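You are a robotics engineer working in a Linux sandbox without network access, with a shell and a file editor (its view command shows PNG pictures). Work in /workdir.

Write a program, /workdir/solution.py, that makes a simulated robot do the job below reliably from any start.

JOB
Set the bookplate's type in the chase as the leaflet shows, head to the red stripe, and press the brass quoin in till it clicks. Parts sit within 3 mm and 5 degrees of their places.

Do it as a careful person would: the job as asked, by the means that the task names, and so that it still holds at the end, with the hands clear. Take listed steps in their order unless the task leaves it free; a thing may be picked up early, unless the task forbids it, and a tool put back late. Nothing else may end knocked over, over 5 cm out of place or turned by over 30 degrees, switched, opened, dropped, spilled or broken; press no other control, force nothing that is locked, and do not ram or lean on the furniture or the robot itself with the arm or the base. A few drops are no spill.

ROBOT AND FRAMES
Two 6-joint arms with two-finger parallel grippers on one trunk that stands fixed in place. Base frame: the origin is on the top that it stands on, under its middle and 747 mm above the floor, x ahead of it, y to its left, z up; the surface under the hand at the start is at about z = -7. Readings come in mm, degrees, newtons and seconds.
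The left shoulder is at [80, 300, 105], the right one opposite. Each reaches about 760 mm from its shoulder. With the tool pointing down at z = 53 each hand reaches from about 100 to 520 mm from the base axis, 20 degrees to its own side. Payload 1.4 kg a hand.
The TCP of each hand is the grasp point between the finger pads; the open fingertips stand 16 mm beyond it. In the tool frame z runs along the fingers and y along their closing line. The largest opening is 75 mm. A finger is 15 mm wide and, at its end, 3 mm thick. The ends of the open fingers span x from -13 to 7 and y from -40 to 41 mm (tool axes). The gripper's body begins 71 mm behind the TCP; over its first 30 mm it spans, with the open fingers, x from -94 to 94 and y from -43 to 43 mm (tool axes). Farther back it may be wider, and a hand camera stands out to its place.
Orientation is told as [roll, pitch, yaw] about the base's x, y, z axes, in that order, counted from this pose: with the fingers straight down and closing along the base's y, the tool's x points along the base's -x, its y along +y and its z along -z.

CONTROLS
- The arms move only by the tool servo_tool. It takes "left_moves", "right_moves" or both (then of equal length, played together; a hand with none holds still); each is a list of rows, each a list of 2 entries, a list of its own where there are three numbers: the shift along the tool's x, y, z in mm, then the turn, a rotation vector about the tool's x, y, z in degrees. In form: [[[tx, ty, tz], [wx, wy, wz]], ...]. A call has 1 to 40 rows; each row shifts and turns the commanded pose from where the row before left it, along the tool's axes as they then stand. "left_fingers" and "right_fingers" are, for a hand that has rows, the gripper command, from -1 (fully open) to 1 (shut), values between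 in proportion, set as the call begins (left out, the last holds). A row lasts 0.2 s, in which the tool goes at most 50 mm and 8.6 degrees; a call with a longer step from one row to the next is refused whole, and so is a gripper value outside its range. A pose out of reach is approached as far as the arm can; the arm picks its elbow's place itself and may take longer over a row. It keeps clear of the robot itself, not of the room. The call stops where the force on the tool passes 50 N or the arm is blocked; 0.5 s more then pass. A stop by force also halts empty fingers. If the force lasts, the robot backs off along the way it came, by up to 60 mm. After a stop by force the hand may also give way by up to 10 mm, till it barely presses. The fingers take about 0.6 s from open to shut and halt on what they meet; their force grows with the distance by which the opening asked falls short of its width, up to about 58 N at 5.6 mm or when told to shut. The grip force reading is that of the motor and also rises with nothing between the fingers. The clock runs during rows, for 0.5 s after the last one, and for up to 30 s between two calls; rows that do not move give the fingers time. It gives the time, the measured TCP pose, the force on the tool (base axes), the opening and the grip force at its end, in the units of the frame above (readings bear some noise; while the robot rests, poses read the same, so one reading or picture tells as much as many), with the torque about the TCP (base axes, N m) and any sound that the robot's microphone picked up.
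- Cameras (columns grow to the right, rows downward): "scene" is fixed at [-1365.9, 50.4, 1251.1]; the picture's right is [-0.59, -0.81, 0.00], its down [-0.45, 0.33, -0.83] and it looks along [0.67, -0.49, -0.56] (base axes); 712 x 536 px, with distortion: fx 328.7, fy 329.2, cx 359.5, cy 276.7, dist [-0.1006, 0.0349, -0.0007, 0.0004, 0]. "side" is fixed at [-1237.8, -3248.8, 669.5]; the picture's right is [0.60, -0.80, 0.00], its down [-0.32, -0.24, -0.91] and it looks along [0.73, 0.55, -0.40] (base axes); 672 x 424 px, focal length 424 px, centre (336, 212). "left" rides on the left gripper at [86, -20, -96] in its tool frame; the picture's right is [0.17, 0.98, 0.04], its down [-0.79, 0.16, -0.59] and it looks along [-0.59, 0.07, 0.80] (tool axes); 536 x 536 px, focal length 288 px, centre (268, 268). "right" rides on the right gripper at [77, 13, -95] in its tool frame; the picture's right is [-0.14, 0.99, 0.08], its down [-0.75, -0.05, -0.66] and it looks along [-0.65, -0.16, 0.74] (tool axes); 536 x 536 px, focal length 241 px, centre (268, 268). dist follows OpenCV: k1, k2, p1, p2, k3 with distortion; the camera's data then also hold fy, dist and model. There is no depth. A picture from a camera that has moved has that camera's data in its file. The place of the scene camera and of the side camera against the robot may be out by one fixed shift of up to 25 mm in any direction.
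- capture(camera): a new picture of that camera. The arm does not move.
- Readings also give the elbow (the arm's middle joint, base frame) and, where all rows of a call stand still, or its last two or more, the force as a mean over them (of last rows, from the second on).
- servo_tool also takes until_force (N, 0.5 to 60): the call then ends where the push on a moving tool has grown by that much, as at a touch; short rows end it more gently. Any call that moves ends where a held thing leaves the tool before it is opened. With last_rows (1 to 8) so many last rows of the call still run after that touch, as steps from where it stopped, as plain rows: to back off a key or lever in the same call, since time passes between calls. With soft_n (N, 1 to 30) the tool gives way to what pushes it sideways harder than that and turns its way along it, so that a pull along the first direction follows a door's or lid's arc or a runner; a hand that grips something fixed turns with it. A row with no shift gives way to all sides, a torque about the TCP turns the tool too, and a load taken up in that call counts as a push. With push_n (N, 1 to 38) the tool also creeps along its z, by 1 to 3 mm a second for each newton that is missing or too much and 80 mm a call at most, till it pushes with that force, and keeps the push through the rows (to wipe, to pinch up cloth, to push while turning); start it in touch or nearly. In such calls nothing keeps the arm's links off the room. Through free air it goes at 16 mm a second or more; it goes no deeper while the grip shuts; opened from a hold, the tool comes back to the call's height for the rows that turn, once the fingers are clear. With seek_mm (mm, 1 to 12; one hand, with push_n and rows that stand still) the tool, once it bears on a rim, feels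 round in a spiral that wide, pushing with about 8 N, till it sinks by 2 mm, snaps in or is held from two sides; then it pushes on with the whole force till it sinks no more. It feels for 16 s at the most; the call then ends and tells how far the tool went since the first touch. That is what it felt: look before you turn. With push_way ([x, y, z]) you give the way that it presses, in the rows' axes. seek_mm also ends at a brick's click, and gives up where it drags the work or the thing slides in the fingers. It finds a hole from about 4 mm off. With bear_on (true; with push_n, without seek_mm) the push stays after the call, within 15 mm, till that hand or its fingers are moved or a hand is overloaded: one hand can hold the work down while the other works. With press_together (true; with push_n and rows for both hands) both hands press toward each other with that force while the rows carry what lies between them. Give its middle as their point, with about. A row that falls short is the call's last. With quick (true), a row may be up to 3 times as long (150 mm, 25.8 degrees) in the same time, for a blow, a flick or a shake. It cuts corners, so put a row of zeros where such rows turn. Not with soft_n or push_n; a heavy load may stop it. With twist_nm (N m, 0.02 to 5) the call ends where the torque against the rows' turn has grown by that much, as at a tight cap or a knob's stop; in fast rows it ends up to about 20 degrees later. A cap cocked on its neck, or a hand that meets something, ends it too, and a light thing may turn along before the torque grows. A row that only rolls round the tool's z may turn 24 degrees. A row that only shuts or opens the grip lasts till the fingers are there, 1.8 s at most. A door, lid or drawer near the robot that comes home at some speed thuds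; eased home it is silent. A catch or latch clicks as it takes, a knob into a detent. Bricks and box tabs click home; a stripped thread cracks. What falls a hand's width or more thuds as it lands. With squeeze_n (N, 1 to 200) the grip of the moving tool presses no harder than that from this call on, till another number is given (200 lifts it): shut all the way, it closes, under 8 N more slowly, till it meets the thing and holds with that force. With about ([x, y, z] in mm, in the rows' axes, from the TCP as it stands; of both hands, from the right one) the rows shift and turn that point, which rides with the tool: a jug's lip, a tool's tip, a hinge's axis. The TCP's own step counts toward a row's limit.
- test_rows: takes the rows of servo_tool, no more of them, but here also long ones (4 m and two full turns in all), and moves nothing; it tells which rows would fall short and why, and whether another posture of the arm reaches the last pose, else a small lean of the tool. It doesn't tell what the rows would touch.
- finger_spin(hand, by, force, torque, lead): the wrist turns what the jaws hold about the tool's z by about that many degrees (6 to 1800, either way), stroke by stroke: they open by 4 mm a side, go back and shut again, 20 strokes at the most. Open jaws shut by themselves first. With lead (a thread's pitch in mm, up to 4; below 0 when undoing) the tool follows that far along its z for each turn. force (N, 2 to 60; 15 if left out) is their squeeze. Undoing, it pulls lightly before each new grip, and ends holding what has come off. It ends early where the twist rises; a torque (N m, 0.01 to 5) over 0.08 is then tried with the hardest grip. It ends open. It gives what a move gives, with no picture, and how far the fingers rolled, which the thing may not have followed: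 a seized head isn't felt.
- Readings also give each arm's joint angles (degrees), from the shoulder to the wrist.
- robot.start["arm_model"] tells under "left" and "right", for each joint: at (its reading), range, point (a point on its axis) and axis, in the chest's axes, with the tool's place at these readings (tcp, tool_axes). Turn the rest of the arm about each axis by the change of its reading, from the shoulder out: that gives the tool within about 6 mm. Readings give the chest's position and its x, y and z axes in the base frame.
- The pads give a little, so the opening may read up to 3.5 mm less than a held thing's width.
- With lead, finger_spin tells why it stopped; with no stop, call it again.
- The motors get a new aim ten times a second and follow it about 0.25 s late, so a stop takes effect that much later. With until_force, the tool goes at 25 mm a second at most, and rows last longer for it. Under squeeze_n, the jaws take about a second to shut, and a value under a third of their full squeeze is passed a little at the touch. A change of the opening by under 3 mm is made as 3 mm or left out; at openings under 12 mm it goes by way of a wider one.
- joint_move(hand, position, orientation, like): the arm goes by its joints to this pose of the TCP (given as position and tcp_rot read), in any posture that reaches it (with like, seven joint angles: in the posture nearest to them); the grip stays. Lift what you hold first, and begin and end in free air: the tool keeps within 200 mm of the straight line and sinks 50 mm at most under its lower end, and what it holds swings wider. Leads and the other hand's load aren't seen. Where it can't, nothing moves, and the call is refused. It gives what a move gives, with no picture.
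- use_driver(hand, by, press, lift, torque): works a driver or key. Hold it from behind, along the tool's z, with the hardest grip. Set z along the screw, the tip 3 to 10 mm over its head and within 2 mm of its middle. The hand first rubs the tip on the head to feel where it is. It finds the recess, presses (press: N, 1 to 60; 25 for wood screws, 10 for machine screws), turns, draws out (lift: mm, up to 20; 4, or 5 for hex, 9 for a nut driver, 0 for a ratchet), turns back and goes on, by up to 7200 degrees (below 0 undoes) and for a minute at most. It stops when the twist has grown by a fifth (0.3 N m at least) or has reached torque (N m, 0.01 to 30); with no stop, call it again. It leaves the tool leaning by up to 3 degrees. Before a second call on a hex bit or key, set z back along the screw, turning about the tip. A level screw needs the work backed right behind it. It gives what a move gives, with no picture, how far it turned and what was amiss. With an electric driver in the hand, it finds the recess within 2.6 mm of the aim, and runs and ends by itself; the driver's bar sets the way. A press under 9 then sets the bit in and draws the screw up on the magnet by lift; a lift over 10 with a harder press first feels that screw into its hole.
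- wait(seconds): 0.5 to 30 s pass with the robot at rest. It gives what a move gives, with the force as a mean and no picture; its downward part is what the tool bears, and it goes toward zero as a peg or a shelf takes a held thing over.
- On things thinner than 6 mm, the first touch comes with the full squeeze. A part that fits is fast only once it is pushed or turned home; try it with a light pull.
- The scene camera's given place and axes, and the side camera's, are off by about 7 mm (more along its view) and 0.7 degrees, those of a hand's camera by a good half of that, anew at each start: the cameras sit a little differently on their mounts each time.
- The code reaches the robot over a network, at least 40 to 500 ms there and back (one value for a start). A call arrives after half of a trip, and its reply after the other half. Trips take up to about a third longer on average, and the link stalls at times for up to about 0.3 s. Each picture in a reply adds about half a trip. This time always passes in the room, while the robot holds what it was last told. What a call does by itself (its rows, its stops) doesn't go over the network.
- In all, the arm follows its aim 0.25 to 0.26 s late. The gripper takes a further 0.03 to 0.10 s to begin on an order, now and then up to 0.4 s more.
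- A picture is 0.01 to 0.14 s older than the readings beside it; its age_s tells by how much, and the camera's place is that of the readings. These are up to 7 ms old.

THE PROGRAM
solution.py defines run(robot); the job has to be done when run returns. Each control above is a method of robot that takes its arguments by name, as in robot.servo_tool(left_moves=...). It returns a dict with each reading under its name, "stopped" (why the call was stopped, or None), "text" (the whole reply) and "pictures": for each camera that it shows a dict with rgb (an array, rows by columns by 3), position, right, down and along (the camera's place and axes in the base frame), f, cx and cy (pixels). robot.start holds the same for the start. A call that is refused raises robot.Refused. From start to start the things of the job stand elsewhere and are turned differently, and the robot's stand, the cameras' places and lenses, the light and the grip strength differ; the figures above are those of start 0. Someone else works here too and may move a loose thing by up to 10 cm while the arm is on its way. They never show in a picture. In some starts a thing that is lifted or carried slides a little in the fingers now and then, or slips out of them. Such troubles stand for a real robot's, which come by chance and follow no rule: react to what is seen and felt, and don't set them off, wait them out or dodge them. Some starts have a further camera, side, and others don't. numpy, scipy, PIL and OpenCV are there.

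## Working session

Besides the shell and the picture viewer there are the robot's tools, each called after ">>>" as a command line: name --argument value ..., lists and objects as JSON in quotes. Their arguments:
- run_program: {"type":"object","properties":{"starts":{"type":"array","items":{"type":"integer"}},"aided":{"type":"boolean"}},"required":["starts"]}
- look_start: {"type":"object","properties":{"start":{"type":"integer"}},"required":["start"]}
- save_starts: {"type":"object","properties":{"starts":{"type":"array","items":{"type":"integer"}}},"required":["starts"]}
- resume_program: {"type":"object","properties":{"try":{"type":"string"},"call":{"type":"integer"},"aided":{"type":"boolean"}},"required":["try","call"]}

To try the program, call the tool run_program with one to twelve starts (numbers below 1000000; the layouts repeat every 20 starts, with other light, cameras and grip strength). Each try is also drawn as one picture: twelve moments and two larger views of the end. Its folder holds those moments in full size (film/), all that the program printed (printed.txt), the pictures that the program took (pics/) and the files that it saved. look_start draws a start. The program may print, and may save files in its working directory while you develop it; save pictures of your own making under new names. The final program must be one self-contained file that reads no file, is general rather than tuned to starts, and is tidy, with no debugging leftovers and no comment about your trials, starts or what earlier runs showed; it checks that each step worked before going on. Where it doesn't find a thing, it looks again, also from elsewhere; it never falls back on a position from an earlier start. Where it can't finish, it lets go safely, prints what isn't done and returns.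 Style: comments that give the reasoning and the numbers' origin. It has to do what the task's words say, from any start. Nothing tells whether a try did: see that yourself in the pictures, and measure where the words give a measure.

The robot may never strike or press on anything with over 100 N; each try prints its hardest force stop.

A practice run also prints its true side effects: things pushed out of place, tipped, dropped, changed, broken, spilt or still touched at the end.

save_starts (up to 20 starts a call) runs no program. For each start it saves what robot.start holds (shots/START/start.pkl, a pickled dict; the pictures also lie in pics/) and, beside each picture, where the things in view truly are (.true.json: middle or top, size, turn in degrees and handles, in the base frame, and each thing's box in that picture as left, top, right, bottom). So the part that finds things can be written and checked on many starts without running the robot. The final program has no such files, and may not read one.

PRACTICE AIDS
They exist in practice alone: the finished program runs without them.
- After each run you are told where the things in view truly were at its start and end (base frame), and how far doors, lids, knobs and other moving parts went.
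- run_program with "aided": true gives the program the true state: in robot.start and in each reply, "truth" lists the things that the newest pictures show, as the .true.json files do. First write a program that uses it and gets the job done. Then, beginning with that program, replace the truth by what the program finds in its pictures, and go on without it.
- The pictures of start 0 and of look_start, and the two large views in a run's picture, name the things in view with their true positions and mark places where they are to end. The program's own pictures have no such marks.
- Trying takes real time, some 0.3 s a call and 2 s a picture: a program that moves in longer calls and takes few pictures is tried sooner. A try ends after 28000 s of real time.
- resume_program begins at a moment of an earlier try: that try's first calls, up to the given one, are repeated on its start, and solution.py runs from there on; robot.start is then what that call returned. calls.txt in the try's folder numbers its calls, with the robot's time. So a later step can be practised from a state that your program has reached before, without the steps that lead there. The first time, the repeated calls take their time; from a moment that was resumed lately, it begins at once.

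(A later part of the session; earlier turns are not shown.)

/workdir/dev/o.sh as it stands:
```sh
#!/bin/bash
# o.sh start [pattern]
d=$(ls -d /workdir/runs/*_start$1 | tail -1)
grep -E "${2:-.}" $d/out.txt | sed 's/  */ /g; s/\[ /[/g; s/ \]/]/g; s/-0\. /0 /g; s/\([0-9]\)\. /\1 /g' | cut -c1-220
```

>>> run_program --starts '[5000,5015,6002,6008,6009,6010,6012,6013,6014,6016,6018,6019]'

```text
start 5000: the program ran to its end; ended at 774 s after 466 calls; force stops 0; side effects: none; picture: runs/037_start5000/film.png
truly, at the start (base frame, mm): type chase middle [335.0, -98.0, 4.0], turned -75.0 degrees; letter e block middle [199.0, 121.0, 4.0], turned 127.0 degrees; letter i block middle [399.0, 266.0, 4.0], turned -26.0 degrees; letter b block middle [121.0, 164.0, 4.0], turned 69.0 degrees; letter r block middle [296.0, 286.0, 4.0], turned -86.0 degrees; letter i block middle [509.0, -332.0, 4.0], turned -60.0 degrees; letter s block middle [139.0, -81.0, 4.0], turned -153.0 degrees; wooden reglet middle [380.0, -218.0, 3.0], turned -159.0 degrees; metal furniture bar middle [521.0, -210.0, 3.0], turned -74.0 degrees; spring quoin middle [454.0, -38.0, 1.0], turned 106.0 degrees; letter f block middle [334.0, 217.0, 9.0], turned -77.0 degrees; letter p block middle [329.0, 160.0, 4.0], turned -103.0 degrees; linen cloth middle [414.0, -525.0, 14.0], its own corners [[384.0, -521.0, -6.0], [329.0, -613.0, 9.0], [532.0, -549.0, -6.0], [430.0, -457.0, -6.0]], 25% lying open; bookplate leaflet middle [582.0, 69.0, 116.0], turned -77.0 degrees; sample book leaflet middle [493.0, 230.0, -239.0], turned -51.0 degrees; wall shelf leaflet middle [533.0, -199.0, -239.0], turned -92.0 degrees
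truly, at the end (base frame, mm): type chase middle [338.0, -98.0, 4.0], turned -75.0 degrees; star block middle [383.0, -128.0, 14.0], turned -75.0 degrees; letter l block middle [346.0, -145.0, 14.0], turned -75.0 degrees; wooden reglet middle [354.0, -94.0, 13.0], turned -75.0 degrees; metal furniture bar middle [311.0, -105.0, 13.0], turned -75.0 degrees; spring quoin middle [296.0, -109.0, 19.0], turned -75.0 degrees; letter f block middle [334.0, 217.0, 9.0], turned -77.0 degrees; letter p block middle [329.0, 160.0, 4.0], turned -103.0 degrees; linen cloth middle [414.0, -525.0, 14.0], its own corners [[384.0, -521.0, -6.0], [329.0, -613.0, 9.0], [532.0, -549.0, -6.0], [430.0, -457.0, -6.0]], 25% lying open

start 5015: the program ran to its end; ended at 1058 s after 523 calls; force stops 0; side effects: none; picture: runs/037_start5015/film.png
truly, at the start (base frame, mm): type chase middle [306.0, -68.0, 12.0], turned -75.0 degrees; star block middle [393.0, -298.0, 12.0], turned 0.0 degrees; letter i block middle [490.0, -427.0, 12.0], turned -46.0 degrees; metal furniture bar middle [380.0, -247.0, 11.0], turned -164.0 degrees; spring quoin middle [545.0, -288.0, 8.0], turned -45.0 degrees; letter p block middle [330.0, 138.0, 11.0], turned -123.0 degrees; bookplate leaflet middle [530.0, 62.0, 143.0], turned -79.0 degrees; glue bottle middle [170.0, -417.0, 87.0], turned 17.0 degrees; linen cloth middle [395.0, -539.0, 21.0], its own corners [[365.0, -537.0, 0.0], [316.0, -633.0, 16.0], [514.0, -555.0, 0.0], [406.0, -470.0, 0.0]], 25% lying open; sample book leaflet middle [400.0, 246.0, -212.0], turned -75.0 degrees; wall shelf leaflet middle [525.0, -238.0, -212.0], turned -75.0 degrees
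truly, at the end (base frame, mm): type chase middle [306.0, -68.0, 12.0], turned -75.0 degrees; letter l block middle [315.0, -122.0, 24.0], turned -75.0 degrees; letter b block middle [305.0, -83.0, 24.0], turned -75.0 degrees; letter i block middle [310.0, -103.0, 24.0], turned 105.0 degrees; wooden reglet middle [324.0, -64.0, 22.0], turned 105.0 degrees; metal furniture bar middle [275.0, -76.0, 22.0], turned -75.0 degrees; glue bottle middle [170.0, -417.0, 87.0], turned 17.0 degrees; linen cloth middle [395.0, -539.0, 21.0], its own corners [[365.0, -537.0, 0.0], [316.0, -633.0, 16.0], [514.0, -555.0, 0.0], [406.0, -470.0, 0.0]], 25% lying open; bookplate leaflet middle [530.0, 62.0, 143.0], turned -79.0 degrees
Looking again, because the star is not where it was.

start 6002: the program ran to its end; ended at 986 s after 532 calls; force stops 0; side effects: none; picture: runs/037_start6002/film.png
truly, at the start (base frame, mm): type chase middle [357.0, -32.0, 10.0], turned 167.0 degrees; star block middle [367.0, 95.0, 10.0], turned 162.0 degrees; letter e block middle [445.0, -280.0, 10.0], turned -85.0 degrees; letter x block middle [333.0, 321.0, 10.0], turned -74.0 degrees; star block middle [246.0, -159.0, 10.0], turned -38.0 degrees; letter l block middle [525.0, 222.0, 10.0], turned 178.0 degrees; letter i block middle [234.0, 73.0, 10.0], turned 155.0 degrees; letter b block middle [285.0, 189.0, 10.0], turned 78.0 degrees; letter r block middle [481.0, -328.0, 10.0], turned 8.0 degrees; letter s block middle [531.0, 322.0, 10.0], turned 65.0 degrees; wooden reglet middle [144.0, -223.0, 8.0], turned 143.0 degrees; metal furniture bar middle [299.0, -248.0, 8.0], turned -103.0 degrees; spring quoin middle [407.0, -201.0, 6.0], turned -51.0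 degrees; letter f block middle [447.0, 259.0, 15.0], turned -102.0 degrees; letter p block middle [397.0, 192.0, 11.0], turned -45.0 degrees; linen cloth middle [224.0, -435.0, 19.0], its own corners [[198.0, -420.0, -1.0], [110.0, -482.0, 15.0], [322.0, -505.0, -1.0], [266.0, -380.0, -1.0]], 25% lying open
truly, at the end (base frame, mm): type chase middle [357.0, -32.0, 10.0], turned 167.0 degrees; star block middle [307.0, -59.0, 21.0], turned 167.0 degrees; letter e block middle [336.0, -66.0, 21.0], turned 167.0 degrees; letter x block middle [361.0, -72.0, 21.0], turned 167.0 degrees; star block middle [392.0, -79.0, 21.0], turned -13.0 degrees; letter l block middle [309.0, -16.0, 21.0], turned 167.0 degrees; letter i block middle [392.0, -36.0, 21.0], turned -13.0 degrees; letter b block middle [346.0, -25.0, 21.0], turned 167.0 degrees; letter r block middle [372.0, -31.0, 21.0], turned 167.0 degrees; letter i block middle [327.0, -20.0, 21.0], turned 167.0 degrees; letter s block middle [409.0, -40.0, 21.0], turned 167.0 degrees; wooden reglet middle [354.0, -48.0, 19.0], turned -13.0 degrees; metal furniture bar middle [364.0, -3.0, 19.0], turned -13.0 degrees; spring quoin middle [368.0, 14.0, 26.0], turned -14.0 degrees; linen cloth middle [224.0, -435.0, 19.0], its own corners [[198.0, -420.0, -1.0], [110.0, -482.0, 15.0], [322.0, -505.0, -1.0], [266.0, -380.0, -1.0]], 25% lying open; marble bookend middle [511.0, 512.0, 66.0], turned 145.0 degrees
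Looking again, because the I is not where it was.
Looking again, because the I is not where it was.
Looking again, because the I is not where it was.

start 6008: the program ran to its end; ended at 1100 s after 584 calls; force stops 0; side effects: none; picture: runs/037_start6008/film.png
truly, at the start (base frame, mm): type chase middle [355.0, -144.0, 7.0], turned 1.0 degrees; star block middle [362.0, -386.0, 6.0], turned -71.0 degrees; letter i block middle [353.0, 255.0, 6.0], turned 92.0 degrees; letter b block middle [418.0, 181.0, 6.0], turned 120.0 degrees; wooden reglet middle [229.0, -394.0, 5.0], turned 3.0 degrees; metal furniture bar middle [178.0, -45.0, 5.0], turned -57.0 degrees; spring quoin middle [425.0, -311.0, 3.0], turned -71.0 degrees; letter f block middle [325.0, 158.0, 7.0], turned -109.0 degrees; letter p block middle [445.0, 130.0, 7.0], turned -148.0 degrees; linen cloth middle [316.0, -533.0, 16.0], its own corners [[287.0, -524.0, -4.0], [217.0, -606.0, 12.0], [428.0, -577.0, -4.0], [343.0, -469.0, -4.0]], 25% lying open; bookplate leaflet middle [591.0, 15.0, 118.0], turned -98.0 degrees; wall shelf leaflet middle [443.0, -273.0, -237.0], turned -83.0 degrees
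truly, at the end (base frame, mm): type chase middle [355.0, -144.0, 7.0], turned 1.0 degrees; star block middle [312.0, -109.0, 17.0], turned -179.0 degrees; letter e block middle [367.0, -107.0, 17.0], turned 1.0 degrees; letter x block middle [343.0, -108.0, 17.0], turned 1.0 degrees; star block middle [396.0, -107.0, 17.0], turned 1.0 degrees; letter l block middle [404.0, -147.0, 17.0], turned 1.0 degrees; letter i block middle [387.0, -148.0, 17.0], turned -179.0 degrees; letter b block middle [368.0, -148.0, 17.0], turned 1.0 degrees; letter r block middle [342.0, -149.0, 17.0], turned 1.0 degrees; letter i block middle [322.0, -149.0, 17.0], turned 1.0 degrees; letter s block middle [305.0, -150.0, 17.0], turned 1.0 degrees; wooden reglet middle [355.0, -128.0, 15.0], turned 1.0 degrees; metal furniture bar middle [356.0, -173.0, 15.0], turned -179.0 degrees; spring quoin middle [356.0, -189.0, 22.0], turned -179.0 degrees; linen cloth middle [316.0, -533.0, 16.0], its own corners [[287.0, -524.0, -4.0], [217.0, -606.0, 12.0], [428.0, -577.0, -4.0], [343.0, -469.0, -4.0]], 25% lying open; letter f block middle [325.0, 158.0, 7.0], turned -109.0 degrees
Looking again, because the X is not where it was.
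Looking again, because the S is not where it was.
Looking again, because the S is not where it was.

start 6009: the program ran to its end; ended at 887 s after 436 calls; force stops 0; side effects: none; picture: runs/037_start6009/film.png
truly, at the start (base frame, mm): type chase middle [397.0, 37.0, 8.0], turned -96.0 degrees; star block middle [417.0, 192.0, 8.0], turned 59.0 degrees; letter e block middle [321.0, 249.0, 8.0], turned -39.0 degrees; letter x block middle [484.0, 320.0, 8.0], turned 26.0 degrees; star block middle [532.0, -240.0, 8.0], turned -34.0 degrees; letter l block middle [271.0, 350.0, 8.0], turned 30.0 degrees; letter i block middle [332.0, 416.0, 8.0], turned 168.0 degrees; letter b block middle [405.0, 444.0, 8.0], turned -126.0 degrees; letter r block middle [510.0, 155.0, 8.0], turned -50.0 degrees; letter i block middle [230.0, 137.0, 8.0], turned -164.0 degrees; letter s block middle [219.0, -11.0, 8.0], turned 99.0 degrees; wooden reglet middle [152.0, -144.0, 6.0], turned 40.0 degrees; metal furniture bar middle [382.0, -139.0, 6.0], turned 37.0 degrees; spring quoin middle [295.0, -234.0, 4.0], turned -107.0 degrees; letter f block middle [416.0, 322.0, 8.0], turned -100.0 degrees; letter p block middle [437.0, 259.0, 8.0], turned -117.0 degrees
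truly, at the end (base frame, mm): type chase middle [397.0, 37.0, 8.0], turned -96.0 degrees; star block middle [439.0, 77.0, 18.0], turned -96.0 degrees; letter e block middle [433.0, 19.0, 18.0], turned -96.0 degrees; letter x block middle [436.0, 44.0, 18.0], turned -96.0 degrees; star block middle [430.0, -11.0, 18.0], turned 84.0 degrees; letter l block middle [387.0, -13.0, 18.0], turned -96.0 degrees; letter i block middle [389.0, 5.0, 18.0], turned 84.0 degrees; letter b block middle [391.0, 25.0, 18.0], turned -96.0 degrees; letter r block middle [394.0, 51.0, 18.0], turned -96.0 degrees; letter i block middle [396.0, 72.0, 18.0], turned 84.0 degrees; letter s block middle [398.0, 89.0, 18.0], turned -96.0 degrees; wooden reglet middle [413.0, 35.0, 17.0], turned 84.0 degrees; metal furniture bar middle [367.0, 40.0, 17.0], turned 84.0 degrees; spring quoin middle [350.0, 42.0, 24.0], turned -97.0 degrees; linen cloth middle [269.0, -377.0, 17.0], its own corners [[242.0, -364.0, -3.0], [158.0, -431.0, 13.0], [371.0, -441.0, -3.0], [307.0, -319.0, -3.0]], 25% lying open; glue bottle middle [156.0, 512.0, 84.0], turned 146.0 degrees
Looking again, because the S is not where it was.

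start 6010: the program ran to its end; ended at 774 s after 494 calls; force stops 0; side effects: none; picture: runs/037_start6010/film.png
truly, at the start (base frame, mm): type chase middle [337.0, -7.0, 3.0], turned -77.0 degrees; star block middle [397.0, 249.0, 3.0], turned -9.0 degrees; letter e block middle [402.0, -150.0, 3.0], turned 84.0 degrees; letter x block middle [122.0, -146.0, 3.0], turned 117.0 degrees; star block middle [449.0, 206.0, 3.0], turned 170.0 degrees; letter l block middle [279.0, 349.0, 3.0], turned 43.0 degrees; letter i block middle [434.0, 311.0, 3.0], turned 46.0 degrees; letter b block middle [284.0, 261.0, 3.0], turned -158.0 degrees; letter r block middle [467.0, 76.0, 3.0], turned 11.0 degrees; letter i block middle [170.0, -217.0, 3.0], turned -172.0 degrees; letter s block middle [303.0, 115.0, 3.0], turned 138.0 degrees; wooden reglet middle [140.0, -79.0, 1.0], turned 177.0 degrees; metal furniture bar middle [375.0, -302.0, 1.0], turned 14.0 degrees; spring quoin middle [370.0, -221.0, -1.0], turned 21.0 degrees; letter f block middle [331.0, 201.0, 3.0], turned -33.0 degrees; letter p block middle [386.0, 165.0, 2.0], turned -66.0 degrees
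truly, at the end (base frame, mm): type chase middle [337.0, -7.0, 3.0], turned -77.0 degrees; star block middle [365.0, 45.0, 14.0], turned -77.0 degrees; letter e block middle [377.0, -11.0, 14.0], turned -77.0 degrees; letter x block middle [372.0, 14.0, 14.0], turned -77.0 degrees; star block middle [384.0, -41.0, 14.0], turned 103.0 degrees; letter l block middle [344.0, -58.0, 14.0], turned -77.0 degrees; letter i block middle [325.0, 26.0, 14.0], turned -77.0 degrees; letter b block middle [336.0, -21.0, 14.0], turned -77.0 degrees; letter r block middle [330.0, 6.0, 14.0], turned -77.0 degrees; letter i block middle [340.0, -40.0, 14.0], turned -77.0 degrees; letter s block middle [321.0, 43.0, 14.0], turned -77.0 degrees; wooden reglet middle [354.0, -3.0, 12.0], turned -77.0 degrees; metal furniture bar middle [308.0, -13.0, 12.0], turned 103.0 degrees; spring quoin middle [291.0, -17.0, 19.0], turned 103.0 degrees; glue bottle middle [240.0, 510.0, 79.0], turned 125.0 degrees; letter f block middle [331.0, 201.0, 3.0], turned -33.0 degrees
Looking again, because the X is not where it was.

start 6012: the program ran to its end; ended at 795 s after 455 calls; force stops 0; side effects: none; picture: runs/037_start6012/film.png
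truly, at the start (base frame, mm): type chase middle [353.0, -40.0, 6.0], turned 38.0 degrees; star block middle [333.0, -268.0, 6.0], turned 169.0 degrees; letter e block middle [219.0, 157.0, 6.0], turned 55.0 degrees; letter x block middle [324.0, 289.0, 6.0], turned -163.0 degrees; star block middle [398.0, 274.0, 6.0], turned -107.0 degrees; letter l block middle [392.0, 181.0, 6.0], turned 79.0 degrees; letter i block middle [457.0, 324.0, 6.0], turned 40.0 degrees; letter b block middle [219.0, 227.0, 6.0], turned 71.0 degrees; letter r block middle [197.0, -152.0, 6.0], turned 159.0 degrees; letter i block middle [119.0, 105.0, 6.0], turned 24.0 degrees; letter s block middle [360.0, -202.0, 6.0], turned -126.0 degrees; wooden reglet middle [363.0, -406.0, 4.0], turned 150.0 degrees; metal furniture bar middle [131.0, 1.0, 4.0], turned -29.0 degrees; spring quoin middle [513.0, -305.0, 3.0], turned -42.0 degrees; letter f block middle [327.0, 214.0, 7.0], turned -50.0 degrees; letter p block middle [425.0, 119.0, 6.0], turned -131.0 degrees
truly, at the end (base frame, mm): type chase middle [353.0, -40.0, 6.0], turned 38.0 degrees; star block middle [363.0, 13.0, 16.0], turned -142.0 degrees; letter e block middle [341.0, -4.0, 16.0], turned 38.0 degrees; letter x block middle [322.0, -19.0, 16.0], turned 38.0 degrees; star block middle [298.0, -37.0, 16.0], turned -142.0 degrees; letter l block middle [394.0, -13.0, 16.0], turned 38.0 degrees; letter i block middle [380.0, -24.0, 16.0], turned 38.0 degrees; letter b block middle [365.0, -36.0, 16.0], turned 38.0 degrees; letter r block middle [345.0, -51.0, 16.0], turned 38.0 degrees; letter i block middle [330.0, -63.0, 16.0], turned 38.0 degrees; letter s block middle [317.0, -74.0, 16.0], turned 38.0 degrees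; wooden reglet middle [343.0, -28.0, 15.0], turned -142.0 degrees; metal furniture bar middle [370.0, -62.0, 15.0], turned -142.0 degrees; spring quoin middle [380.0, -75.0, 21.0], turned 38.0 degrees; glue bottle middle [210.0, -501.0, 83.0], turned 168.0 degrees; letter f block middle [327.0, 214.0, 7.0], turned -50.0 degrees

start 6013: the program ran to its end; ended at 893 s after 501 calls; force stops 0; side effects: none; picture: runs/037_start6013/film.png
truly, at the start (base frame, mm): type chase middle [359.0, -9.0, 9.0], turned -175.0 degrees; star block middle [412.0, 381.0, 9.0], turned -100.0 degrees; star block middle [381.0, -193.0, 9.0], turned 135.0 degrees; letter i block middle [562.0, -231.0, 9.0], turned 102.0 degrees; wooden reglet middle [444.0, -238.0, 7.0], turned -170.0 degrees; metal furniture bar middle [516.0, -327.0, 7.0], turned 155.0 degrees; spring quoin middle [331.0, -359.0, 5.0], turned -8.0 degrees; letter p block middle [378.0, 193.0, 8.0], turned -47.0 degrees; linen cloth middle [409.0, -515.0, 18.0], its own corners [[379.0, -510.0, -3.0], [321.0, -600.0, 13.0], [526.0, -543.0, -3.0], [427.0, -448.0, -3.0]], 25% lying open; glue bottle middle [554.0, 483.0, 84.0], turned 86.0 degrees; bookplate leaflet middle [601.0, 48.0, 135.0], turned -83.0 degrees; sample book leaflet middle [474.0, 291.0, -220.0], turned -101.0 degrees; wall shelf leaflet middle [561.0, -257.0, -220.0], turned -68.0 degrees
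truly, at the end (base frame, mm): type chase middle [359.0, -9.0, 9.0], turned -175.0 degrees; star block middle [317.0, -53.0, 21.0], turned -175.0 degrees; letter e block middle [349.0, -51.0, 21.0], turned -175.0 degrees; letter x block middle [376.0, -48.0, 21.0], turned -175.0 degrees; star block middle [410.0, -45.0, 21.0], turned -175.0 degrees; letter l block middle [305.0, -9.0, 21.0], turned -175.0 degrees; letter i block middle [396.0, -1.0, 21.0], turned 5.0 degrees; letter b block middle [345.0, -5.0, 21.0], turned -175.0 degrees; letter r block middle [374.0, -3.0, 21.0], turned -175.0 degrees; letter i block middle [324.0, -7.0, 21.0], turned -175.0 degrees; letter s block middle [415.0, 1.0, 21.0], turned -175.0 degrees; wooden reglet middle [361.0, -27.0, 19.0], turned -175.0 degrees; metal furniture bar middle [357.0, 24.0, 19.0], turned -176.0 degrees; spring quoin middle [355.0, 42.0, 27.0], turned 5.0 degrees; linen cloth middle [409.0, -515.0, 18.0], its own corners [[379.0, -510.0, -3.0], [321.0, -600.0, 13.0], [526.0, -543.0, -3.0], [427.0, -448.0, -3.0]], 25% lying open; glue bottle middle [554.0, 483.0, 84.0], turned 86.0 degrees
Looking again, because the bar is not where it was.

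start 6014: the program ran to its end; ended at 795 s after 498 calls; force stops 0; side effects: none; picture: runs/037_start6014/film.png
truly, at the start (base frame, mm): type chase middle [361.0, -59.0, 3.0], turned 179.0 degrees; star block middle [359.0, 353.0, 2.0], turned 41.0 degrees; letter e block middle [309.0, 201.0, 2.0], turned 73.0 degrees; letter x block middle [185.0, -239.0, 2.0], turned 45.0 degrees; star block middle [380.0, 109.0, 2.0], turned 89.0 degrees; letter l block middle [179.0, 259.0, 2.0], turned -168.0 degrees; letter i block middle [165.0, -19.0, 2.0], turned 178.0 degrees; letter b block middle [240.0, 82.0, 2.0], turned 141.0 degrees; letter r block middle [244.0, 139.0, 2.0], turned 83.0 degrees; letter i block middle [99.0, -86.0, 2.0], turned 107.0 degrees; letter s block middle [421.0, 457.0, 2.0], turned -107.0 degrees; wooden reglet middle [402.0, -292.0, 1.0], turned 18.0 degrees; metal furniture bar middle [288.0, -246.0, 1.0], turned 98.0 degrees; spring quoin middle [491.0, -199.0, -1.0], turned -129.0 degrees; letter f block middle [321.0, 306.0, 7.0], turned -118.0 degrees; letter p block middle [391.0, 227.0, 3.0], turned -99.0 degrees
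truly, at the end (base frame, mm): type chase middle [361.0, -59.0, 3.0], turned 179.0 degrees; star block middle [318.0, -97.0, 13.0], turned -1.0 degrees; letter e block middle [348.0, -97.0, 13.0], turned 179.0 degrees; letter x block middle [373.0, -97.0, 13.0], turned 179.0 degrees; star block middle [404.0, -98.0, 13.0], turned -1.0 degrees; letter l block middle [311.0, -55.0, 13.0], turned 179.0 degrees; letter i block middle [396.0, -56.0, 13.0], turned -1.0 degrees; letter b block middle [348.0, -55.0, 13.0], turned 179.0 degrees; letter r block middle [375.0, -55.0, 13.0], turned 179.0 degrees; letter i block middle [329.0, -55.0, 13.0], turned -1.0 degrees; letter s block middle [413.0, -56.0, 13.0], turned 179.0 degrees; wooden reglet middle [362.0, -76.0, 12.0], turned -1.0 degrees; metal furniture bar middle [368.0, -30.0, 18.0], turned 179.0 degrees; spring quoin middle [361.0, -13.0, 19.0], turned 179.0 degrees; linen cloth middle [276.0, -432.0, 12.0], its own corners [[247.0, -421.0, -8.0], [171.0, -495.0, 7.0], [383.0, -486.0, -8.0], [309.0, -371.0, -8.0]], 25% lying open; letter f block middle [321.0, 306.0, 7.0], turned -118.0 degrees
Looking again, because the X is not where it was.
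Not done: the bar in line 4 does not seem to be at its place.

start 6016: the program ran to its end; ended at 891 s after 488 calls; force stops 0; side effects: none; picture: runs/037_start6016/film.png
truly, at the start (base frame, mm): type chase middle [288.0, 115.0, 7.0], turned -114.0 degrees; letter e block middle [88.0, 162.0, 6.0], turned 91.0 degrees; letter x block middle [11.0, 436.0, 6.0], turned -35.0 degrees; star block middle [241.0, 577.0, 6.0], turned 69.0 degrees; letter l block middle [273.0, 408.0, 6.0], turned -151.0 degrees; letter b block middle [175.0, 377.0, 6.0], turned -73.0 degrees; letter i block middle [141.0, 3.0, 6.0], turned 113.0 degrees; letter s block middle [60.0, -147.0, 6.0], turned 160.0 degrees; wooden reglet middle [483.0, -140.0, 5.0], turned -79.0 degrees; metal furniture bar middle [324.0, -59.0, 5.0], turned -166.0 degrees; spring quoin middle [389.0, -158.0, 3.0], turned -155.0 degrees; letter p block middle [339.0, 278.0, 7.0], turned -98.0 degrees; bookplate leaflet middle [519.0, 167.0, 118.0], turned -88.0 degrees; linen cloth middle [262.0, -353.0, 16.0], its own corners [[233.0, -345.0, -4.0], [165.0, -427.0, 12.0], [375.0, -394.0, -4.0], [288.0, -288.0, -4.0]], 25% lying open; letter f block middle [218.0, 423.0, 7.0], turned -91.0 degrees
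truly, at the end (base frame, mm): type chase middle [289.0, 115.0, 7.0], turned -114.0 degrees; star block middle [339.0, 139.0, 17.0], turned -114.0 degrees; letter e block middle [317.0, 89.0, 17.0], turned -114.0 degrees; letter x block middle [327.0, 111.0, 17.0], turned -114.0 degrees; star block middle [305.0, 63.0, 17.0], turned 66.0 degrees; letter l block middle [265.0, 73.0, 17.0], turned -114.0 degrees; letter i block middle [272.0, 88.0, 17.0], turned 66.0 degrees; letter b block middle [280.0, 106.0, 17.0], turned -114.0 degrees; letter r block middle [290.0, 129.0, 17.0], turned -114.0 degrees; letter i block middle [298.0, 147.0, 17.0], turned 66.0 degrees; letter s block middle [305.0, 162.0, 17.0], turned -114.0 degrees; wooden reglet middle [304.0, 109.0, 15.0], turned -114.0 degrees; metal furniture bar middle [263.0, 127.0, 15.0], turned -114.0 degrees; spring quoin middle [248.0, 133.0, 22.0], turned 66.0 degrees; linen cloth middle [262.0, -353.0, 16.0], its own corners [[233.0, -345.0, -4.0], [165.0, -427.0, 12.0], [375.0, -394.0, -4.0], [288.0, -288.0, -4.0]], 25% lying open; letter f block middle [218.0, 423.0, 7.0], turned -91.0 degrees
Looking again, because the E is not where it was.

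start 6018: the program ran to its end; ended at 862 s after 467 calls; force stops 0; side effects: none; picture: runs/037_start6018/film.png
truly, at the start (base frame, mm): type chase middle [342.0, -20.0, 3.0], turned -175.0 degrees; star block middle [367.0, 260.0, 2.0], turned 16.0 degrees; letter x block middle [184.0, 439.0, 2.0], turned 16.0 degrees; star block middle [328.0, 145.0, 2.0], turned -115.0 degrees; letter l block middle [387.0, 340.0, 2.0], turned -14.0 degrees; letter i block middle [257.0, 150.0, 2.0], turned -75.0 degrees; letter b block middle [313.0, 306.0, 2.0], turned -151.0 degrees; letter r block middle [144.0, -34.0, 2.0], turned 80.0 degrees; letter i block middle [497.0, -229.0, 2.0], turned -13.0 degrees; letter s block middle [114.0, -122.0, 2.0], turned -161.0 degrees; wooden reglet middle [258.0, -311.0, 1.0], turned 178.0 degrees; metal furniture bar middle [289.0, -255.0, 1.0], turned 0.0 degrees; spring quoin middle [418.0, -255.0, -1.0], turned -88.0 degrees; letter p block middle [392.0, 203.0, 5.0], turned -175.0 degrees; letter f block middle [288.0, 254.0, 1.0], turned -86.0 degrees; linen cloth middle [327.0, -458.0, 11.0], its own corners [[298.0, -451.0, -9.0], [232.0, -535.0, 7.0], [441.0, -496.0, -9.0], [351.0, -392.0, -9.0]], 25% lying open
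truly, at the end (base frame, mm): type chase middle [342.0, -21.0, 3.0], turned -175.0 degrees; star block middle [300.0, -64.0, 14.0], turned 5.0 degrees; letter e block middle [332.0, -62.0, 14.0], turned -175.0 degrees; letter x block middle [359.0, -59.0, 14.0], turned -175.0 degrees; star block middle [392.0, -56.0, 14.0], turned -175.0 degrees; letter l block middle [289.0, -21.0, 14.0], turned -175.0 degrees; letter i block middle [379.0, -13.0, 14.0], turned 5.0 degrees; letter b block middle [329.0, -17.0, 14.0], turned -175.0 degrees; letter r block middle [357.0, -15.0, 14.0], turned -175.0 degrees; letter i block middle [308.0, -19.0, 14.0], turned 5.0 degrees; letter s block middle [397.0, -11.0, 14.0], turned -175.0 degrees; wooden reglet middle [344.0, -38.0, 12.0], turned -175.0 degrees; metal furniture bar middle [340.0, 10.0, 12.0], turned 5.0 degrees; spring quoin middle [338.0, 29.0, 20.0], turned -175.0 degrees; linen cloth middle [327.0, -458.0, 11.0], its own corners [[298.0, -451.0, -9.0], [232.0, -535.0, 7.0], [441.0, -496.0, -9.0], [351.0, -392.0, -9.0]], 25% lying open; letter p block middle [392.0, 203.0, 5.0], turned -175.0 degrees
Looking again, because the right arm stopped in row 5 (right hand): the held thing left the tool; the commanded pose is now the measured one.

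start 6019: the program ran to its end; ended at 798 s after 506 calls; force stops 0; side effects: none; picture: runs/037_start6019/film.png
truly, at the start (base frame, mm): type chase middle [295.0, -48.0, 11.0], turned -85.0 degrees; star block middle [239.0, -202.0, 11.0], turned -119.0 degrees; letter e block middle [302.0, -348.0, 11.0], turned 63.0 degrees; letter x block middle [212.0, 303.0, 11.0], turned -14.0 degrees; star block middle [322.0, 232.0, 11.0], turned 70.0 degrees; letter l block middle [180.0, 80.0, 11.0], turned 81.0 degrees; letter i block middle [384.0, -313.0, 11.0], turned 161.0 degrees; letter b block middle [346.0, 285.0, 11.0], turned -57.0 degrees; letter r block middle [108.0, 43.0, 11.0], turned 101.0 degrees; letter i block middle [301.0, 76.0, 11.0], turned 104.0 degrees; letter s block middle [448.0, 323.0, 11.0], turned 88.0 degrees; wooden reglet middle [134.0, -111.0, 9.0], turned -100.0 degrees; metal furniture bar middle [362.0, -240.0, 9.0], turned -10.0 degrees; spring quoin middle [254.0, -401.0, 7.0], turned -175.0 degrees; letter f block middle [264.0, 202.0, 10.0], turned -92.0 degrees; letter p block middle [388.0, 128.0, 10.0], turned -123.0 degrees
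truly, at the end (base frame, mm): type chase middle [295.0, -48.0, 11.0], turned -85.0 degrees; star block middle [336.0, -87.0, 21.0], turned -85.0 degrees; letter e block middle [333.0, -57.0, 21.0], turned -85.0 degrees; letter x block middle [331.0, -33.0, 21.0], turned -85.0 degrees; star block middle [328.0, -2.0, 21.0], turned -85.0 degrees; letter l block middle [295.0, -97.0, 21.0], turned -85.0 degrees; letter i block middle [287.0, -14.0, 21.0], turned -85.0 degrees; letter b block middle [292.0, -61.0, 21.0], turned -85.0 degrees; letter r block middle [289.0, -35.0, 21.0], turned -85.0 degrees; letter i block middle [293.0, -80.0, 21.0], turned 95.0 degrees; letter s block middle [286.0, 2.0, 21.0], turned -85.0 degrees; wooden reglet middle [311.0, -46.0, 20.0], turned -85.0 degrees; metal furniture bar middle [266.0, -50.0, 20.0], turned 95.0 degrees; spring quoin middle [249.0, -52.0, 27.0], turned -85.0 degrees; letter f block middle [264.0, 202.0, 10.0], turned -92.0 degrees; linen cloth middle [265.0, -529.0, 20.0], its own corners [[237.0, -518.0, 0.0], [161.0, -594.0, 16.0], [373.0, -581.0, 0.0], [297.0, -467.0, 0.0]], 25% lying open
Looking again, because the I is not where it was.
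```

```bash
cd /workdir/dev && bash o.sh 6014 | sed -n '/plan bar/,$p' | cut -c1-200
```

```text
385 618 plan bar right 0.95 take 0.33 goal 0 0 16.0
387 623 see bar True [-0.2 0.2 0 0 0 -0.] 0.75
392 628 took bar 0.85 [0.2 -0.3 -0.6 -0.1 -0.6 0.2] -1.03
395 634 at [2.4 -16 38.2 0.3 0.2 -0.5] lag [-0.2 -0.1 0.5]
397 636 slip [-0.9 0.2 -2.8 -0.2 -1.3 -0.3] 0.78 0.88 2.23 15.6
397 636 at [-0.8 -13.8 27.5 0.5 0.2 -0.2] lag [0.1 0.6 0.3]
405 646 at [3.6 -4.4 19.4 9.8 -4 0.5] lag [1.3 1.5 2.]
409 650 at [-9.2 -3.3 11 10.3 1.1 -0.2] lag [4.6 1.1 -0.8]
413 656 slip [-2.7 -0.1 -1.1 0 4.8 -0.] 0.62 0.9 3.84 15.6
413 656 at [-9.4 -5 5.2 1 6.4 0.] lag [4 -1.3 -7.2]
416 660 forme S -0.8 -0.4 1 (0.5) I -0.7 -0.4 0 (0.5) R -0.4 -0.6 -0 (0.6) B -0.4 -0.8 0 (0.6) I -0.3 -0.8 0 (0.5) L -0.3 -0.8 0 (0.7) bar -8.0 -5.0 -1 (0.6)
416 660 push bar right 8 0.59
423 668 pushed [0.9 2.4 1.5] [-2.1 0.96 -2.14]
427 673 forme S -0.9 -0.3 -0 (0.4) I -0.8 -0.3 -1 (0.4) R -0.5 -0.1 -0 (0.5) B -0.5 -0.3 -0 (0.4) I -0.5 -0.2 0 (0.5) L -0.4 -0.2 -1 (0.6) bar -7.8 1.8 -2 (0.7)
427 673 plan quoin right 6.1 take 1.03 [298.31 125.6] 0 0 16.0
429 683 see quoin True [-0.4 0 0.1 0 -0.1 0.] 0.63
434 688 took quoin 0.76 [0.3 0.5 -0.5 0.1 -0.2 0.1] -0.85
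435 690 put 0.37 (np.int64(0), np.int64(0))
441 702 plan quoin left 3.71 take 0.39 [290 140.] 0 0 16.0
441 702 route 12.1 2.7
444 716 see quoin True [-1.4 0 0 0 0 -0.] 0.66
453 724 took quoin 0.64 [1 0.9 -1 -0.4 -0.1 -0.2] -0.62
454 726 put 1.52 (np.int64(3), np.int64(0))
460 737 plan quoin left 0.77 take 0.13 goal 0 0 16.0
462 743 see quoin True [1.4 3 0 0 0 -0.1] 0.59
468 748 took quoin 0.68 [-0.1 0.2 0.4 0.5 -0.1 -0.2] -0.38
471 753 at [3.9 -10.8 40.1 -0.4 0 -0.2] lag [-1.3 0.9 -0.5]
473 755 at [2.1 -1.2 28.9 -0.5 -5.4 0.2] lag [0 0.4 -0.7]
476 757 at [2.9 0.4 27.8 -0.6 -5.5 -0.1] lag [0.6 0.6 -0.1]
480 763 at [-1.2 -1.2 6 -0.5 -1 -0.2] lag [-1.1 0.8 0.9]
482 764 at [-0.4 -1.3 1.4 -0.4 -0.1 -0.] lag [-0.7 1.2 0.6]
483 766 press 5 [-2.3, 1.8, 3.8] False
484 766 at [-0.6 -1 1.2 -0.4 0 -0.1] lag [-0.3 1.2 -3.7]
485 768 press 10 [-1.9, 1.0, 13.4] False
486 768 at [-0.9 -0.7 1.2 -0.2 0.3 -0.2] lag [0.3 1.1 -8.8]
487 770 press 15 [0.9, 0.4, 21.1] True
489 771 slip [3.4 0.5 2.8 -0.9 -1.1 0.4] 0.58 0.73 0.96 7.2
489 771 at [-0.9 -0.9 0 0 0.8 -0.2] lag [0.7 1 -3.]
492 775 forme bar -8.0 -0.0 -0 (0.8) quoin -0.1 -1.1 0 (0.7)
493 780 route 15.16 3.01
497 789 forme star -0.7 -0.0 0 (0.8) X 0.0 0.0 -0 (0.6) E -0.4 -0.1 0 (0.6) star -0.4 -0.1 0 (0.8) reglet -0.6 0.8 2 (0.8) S -0.7 -0.2 0 (0.6) I -0.6 -0.2 -0 (0.5) R -0.5 -0.2 -0 (0.6) B -0.5 -0.2 0 (
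```

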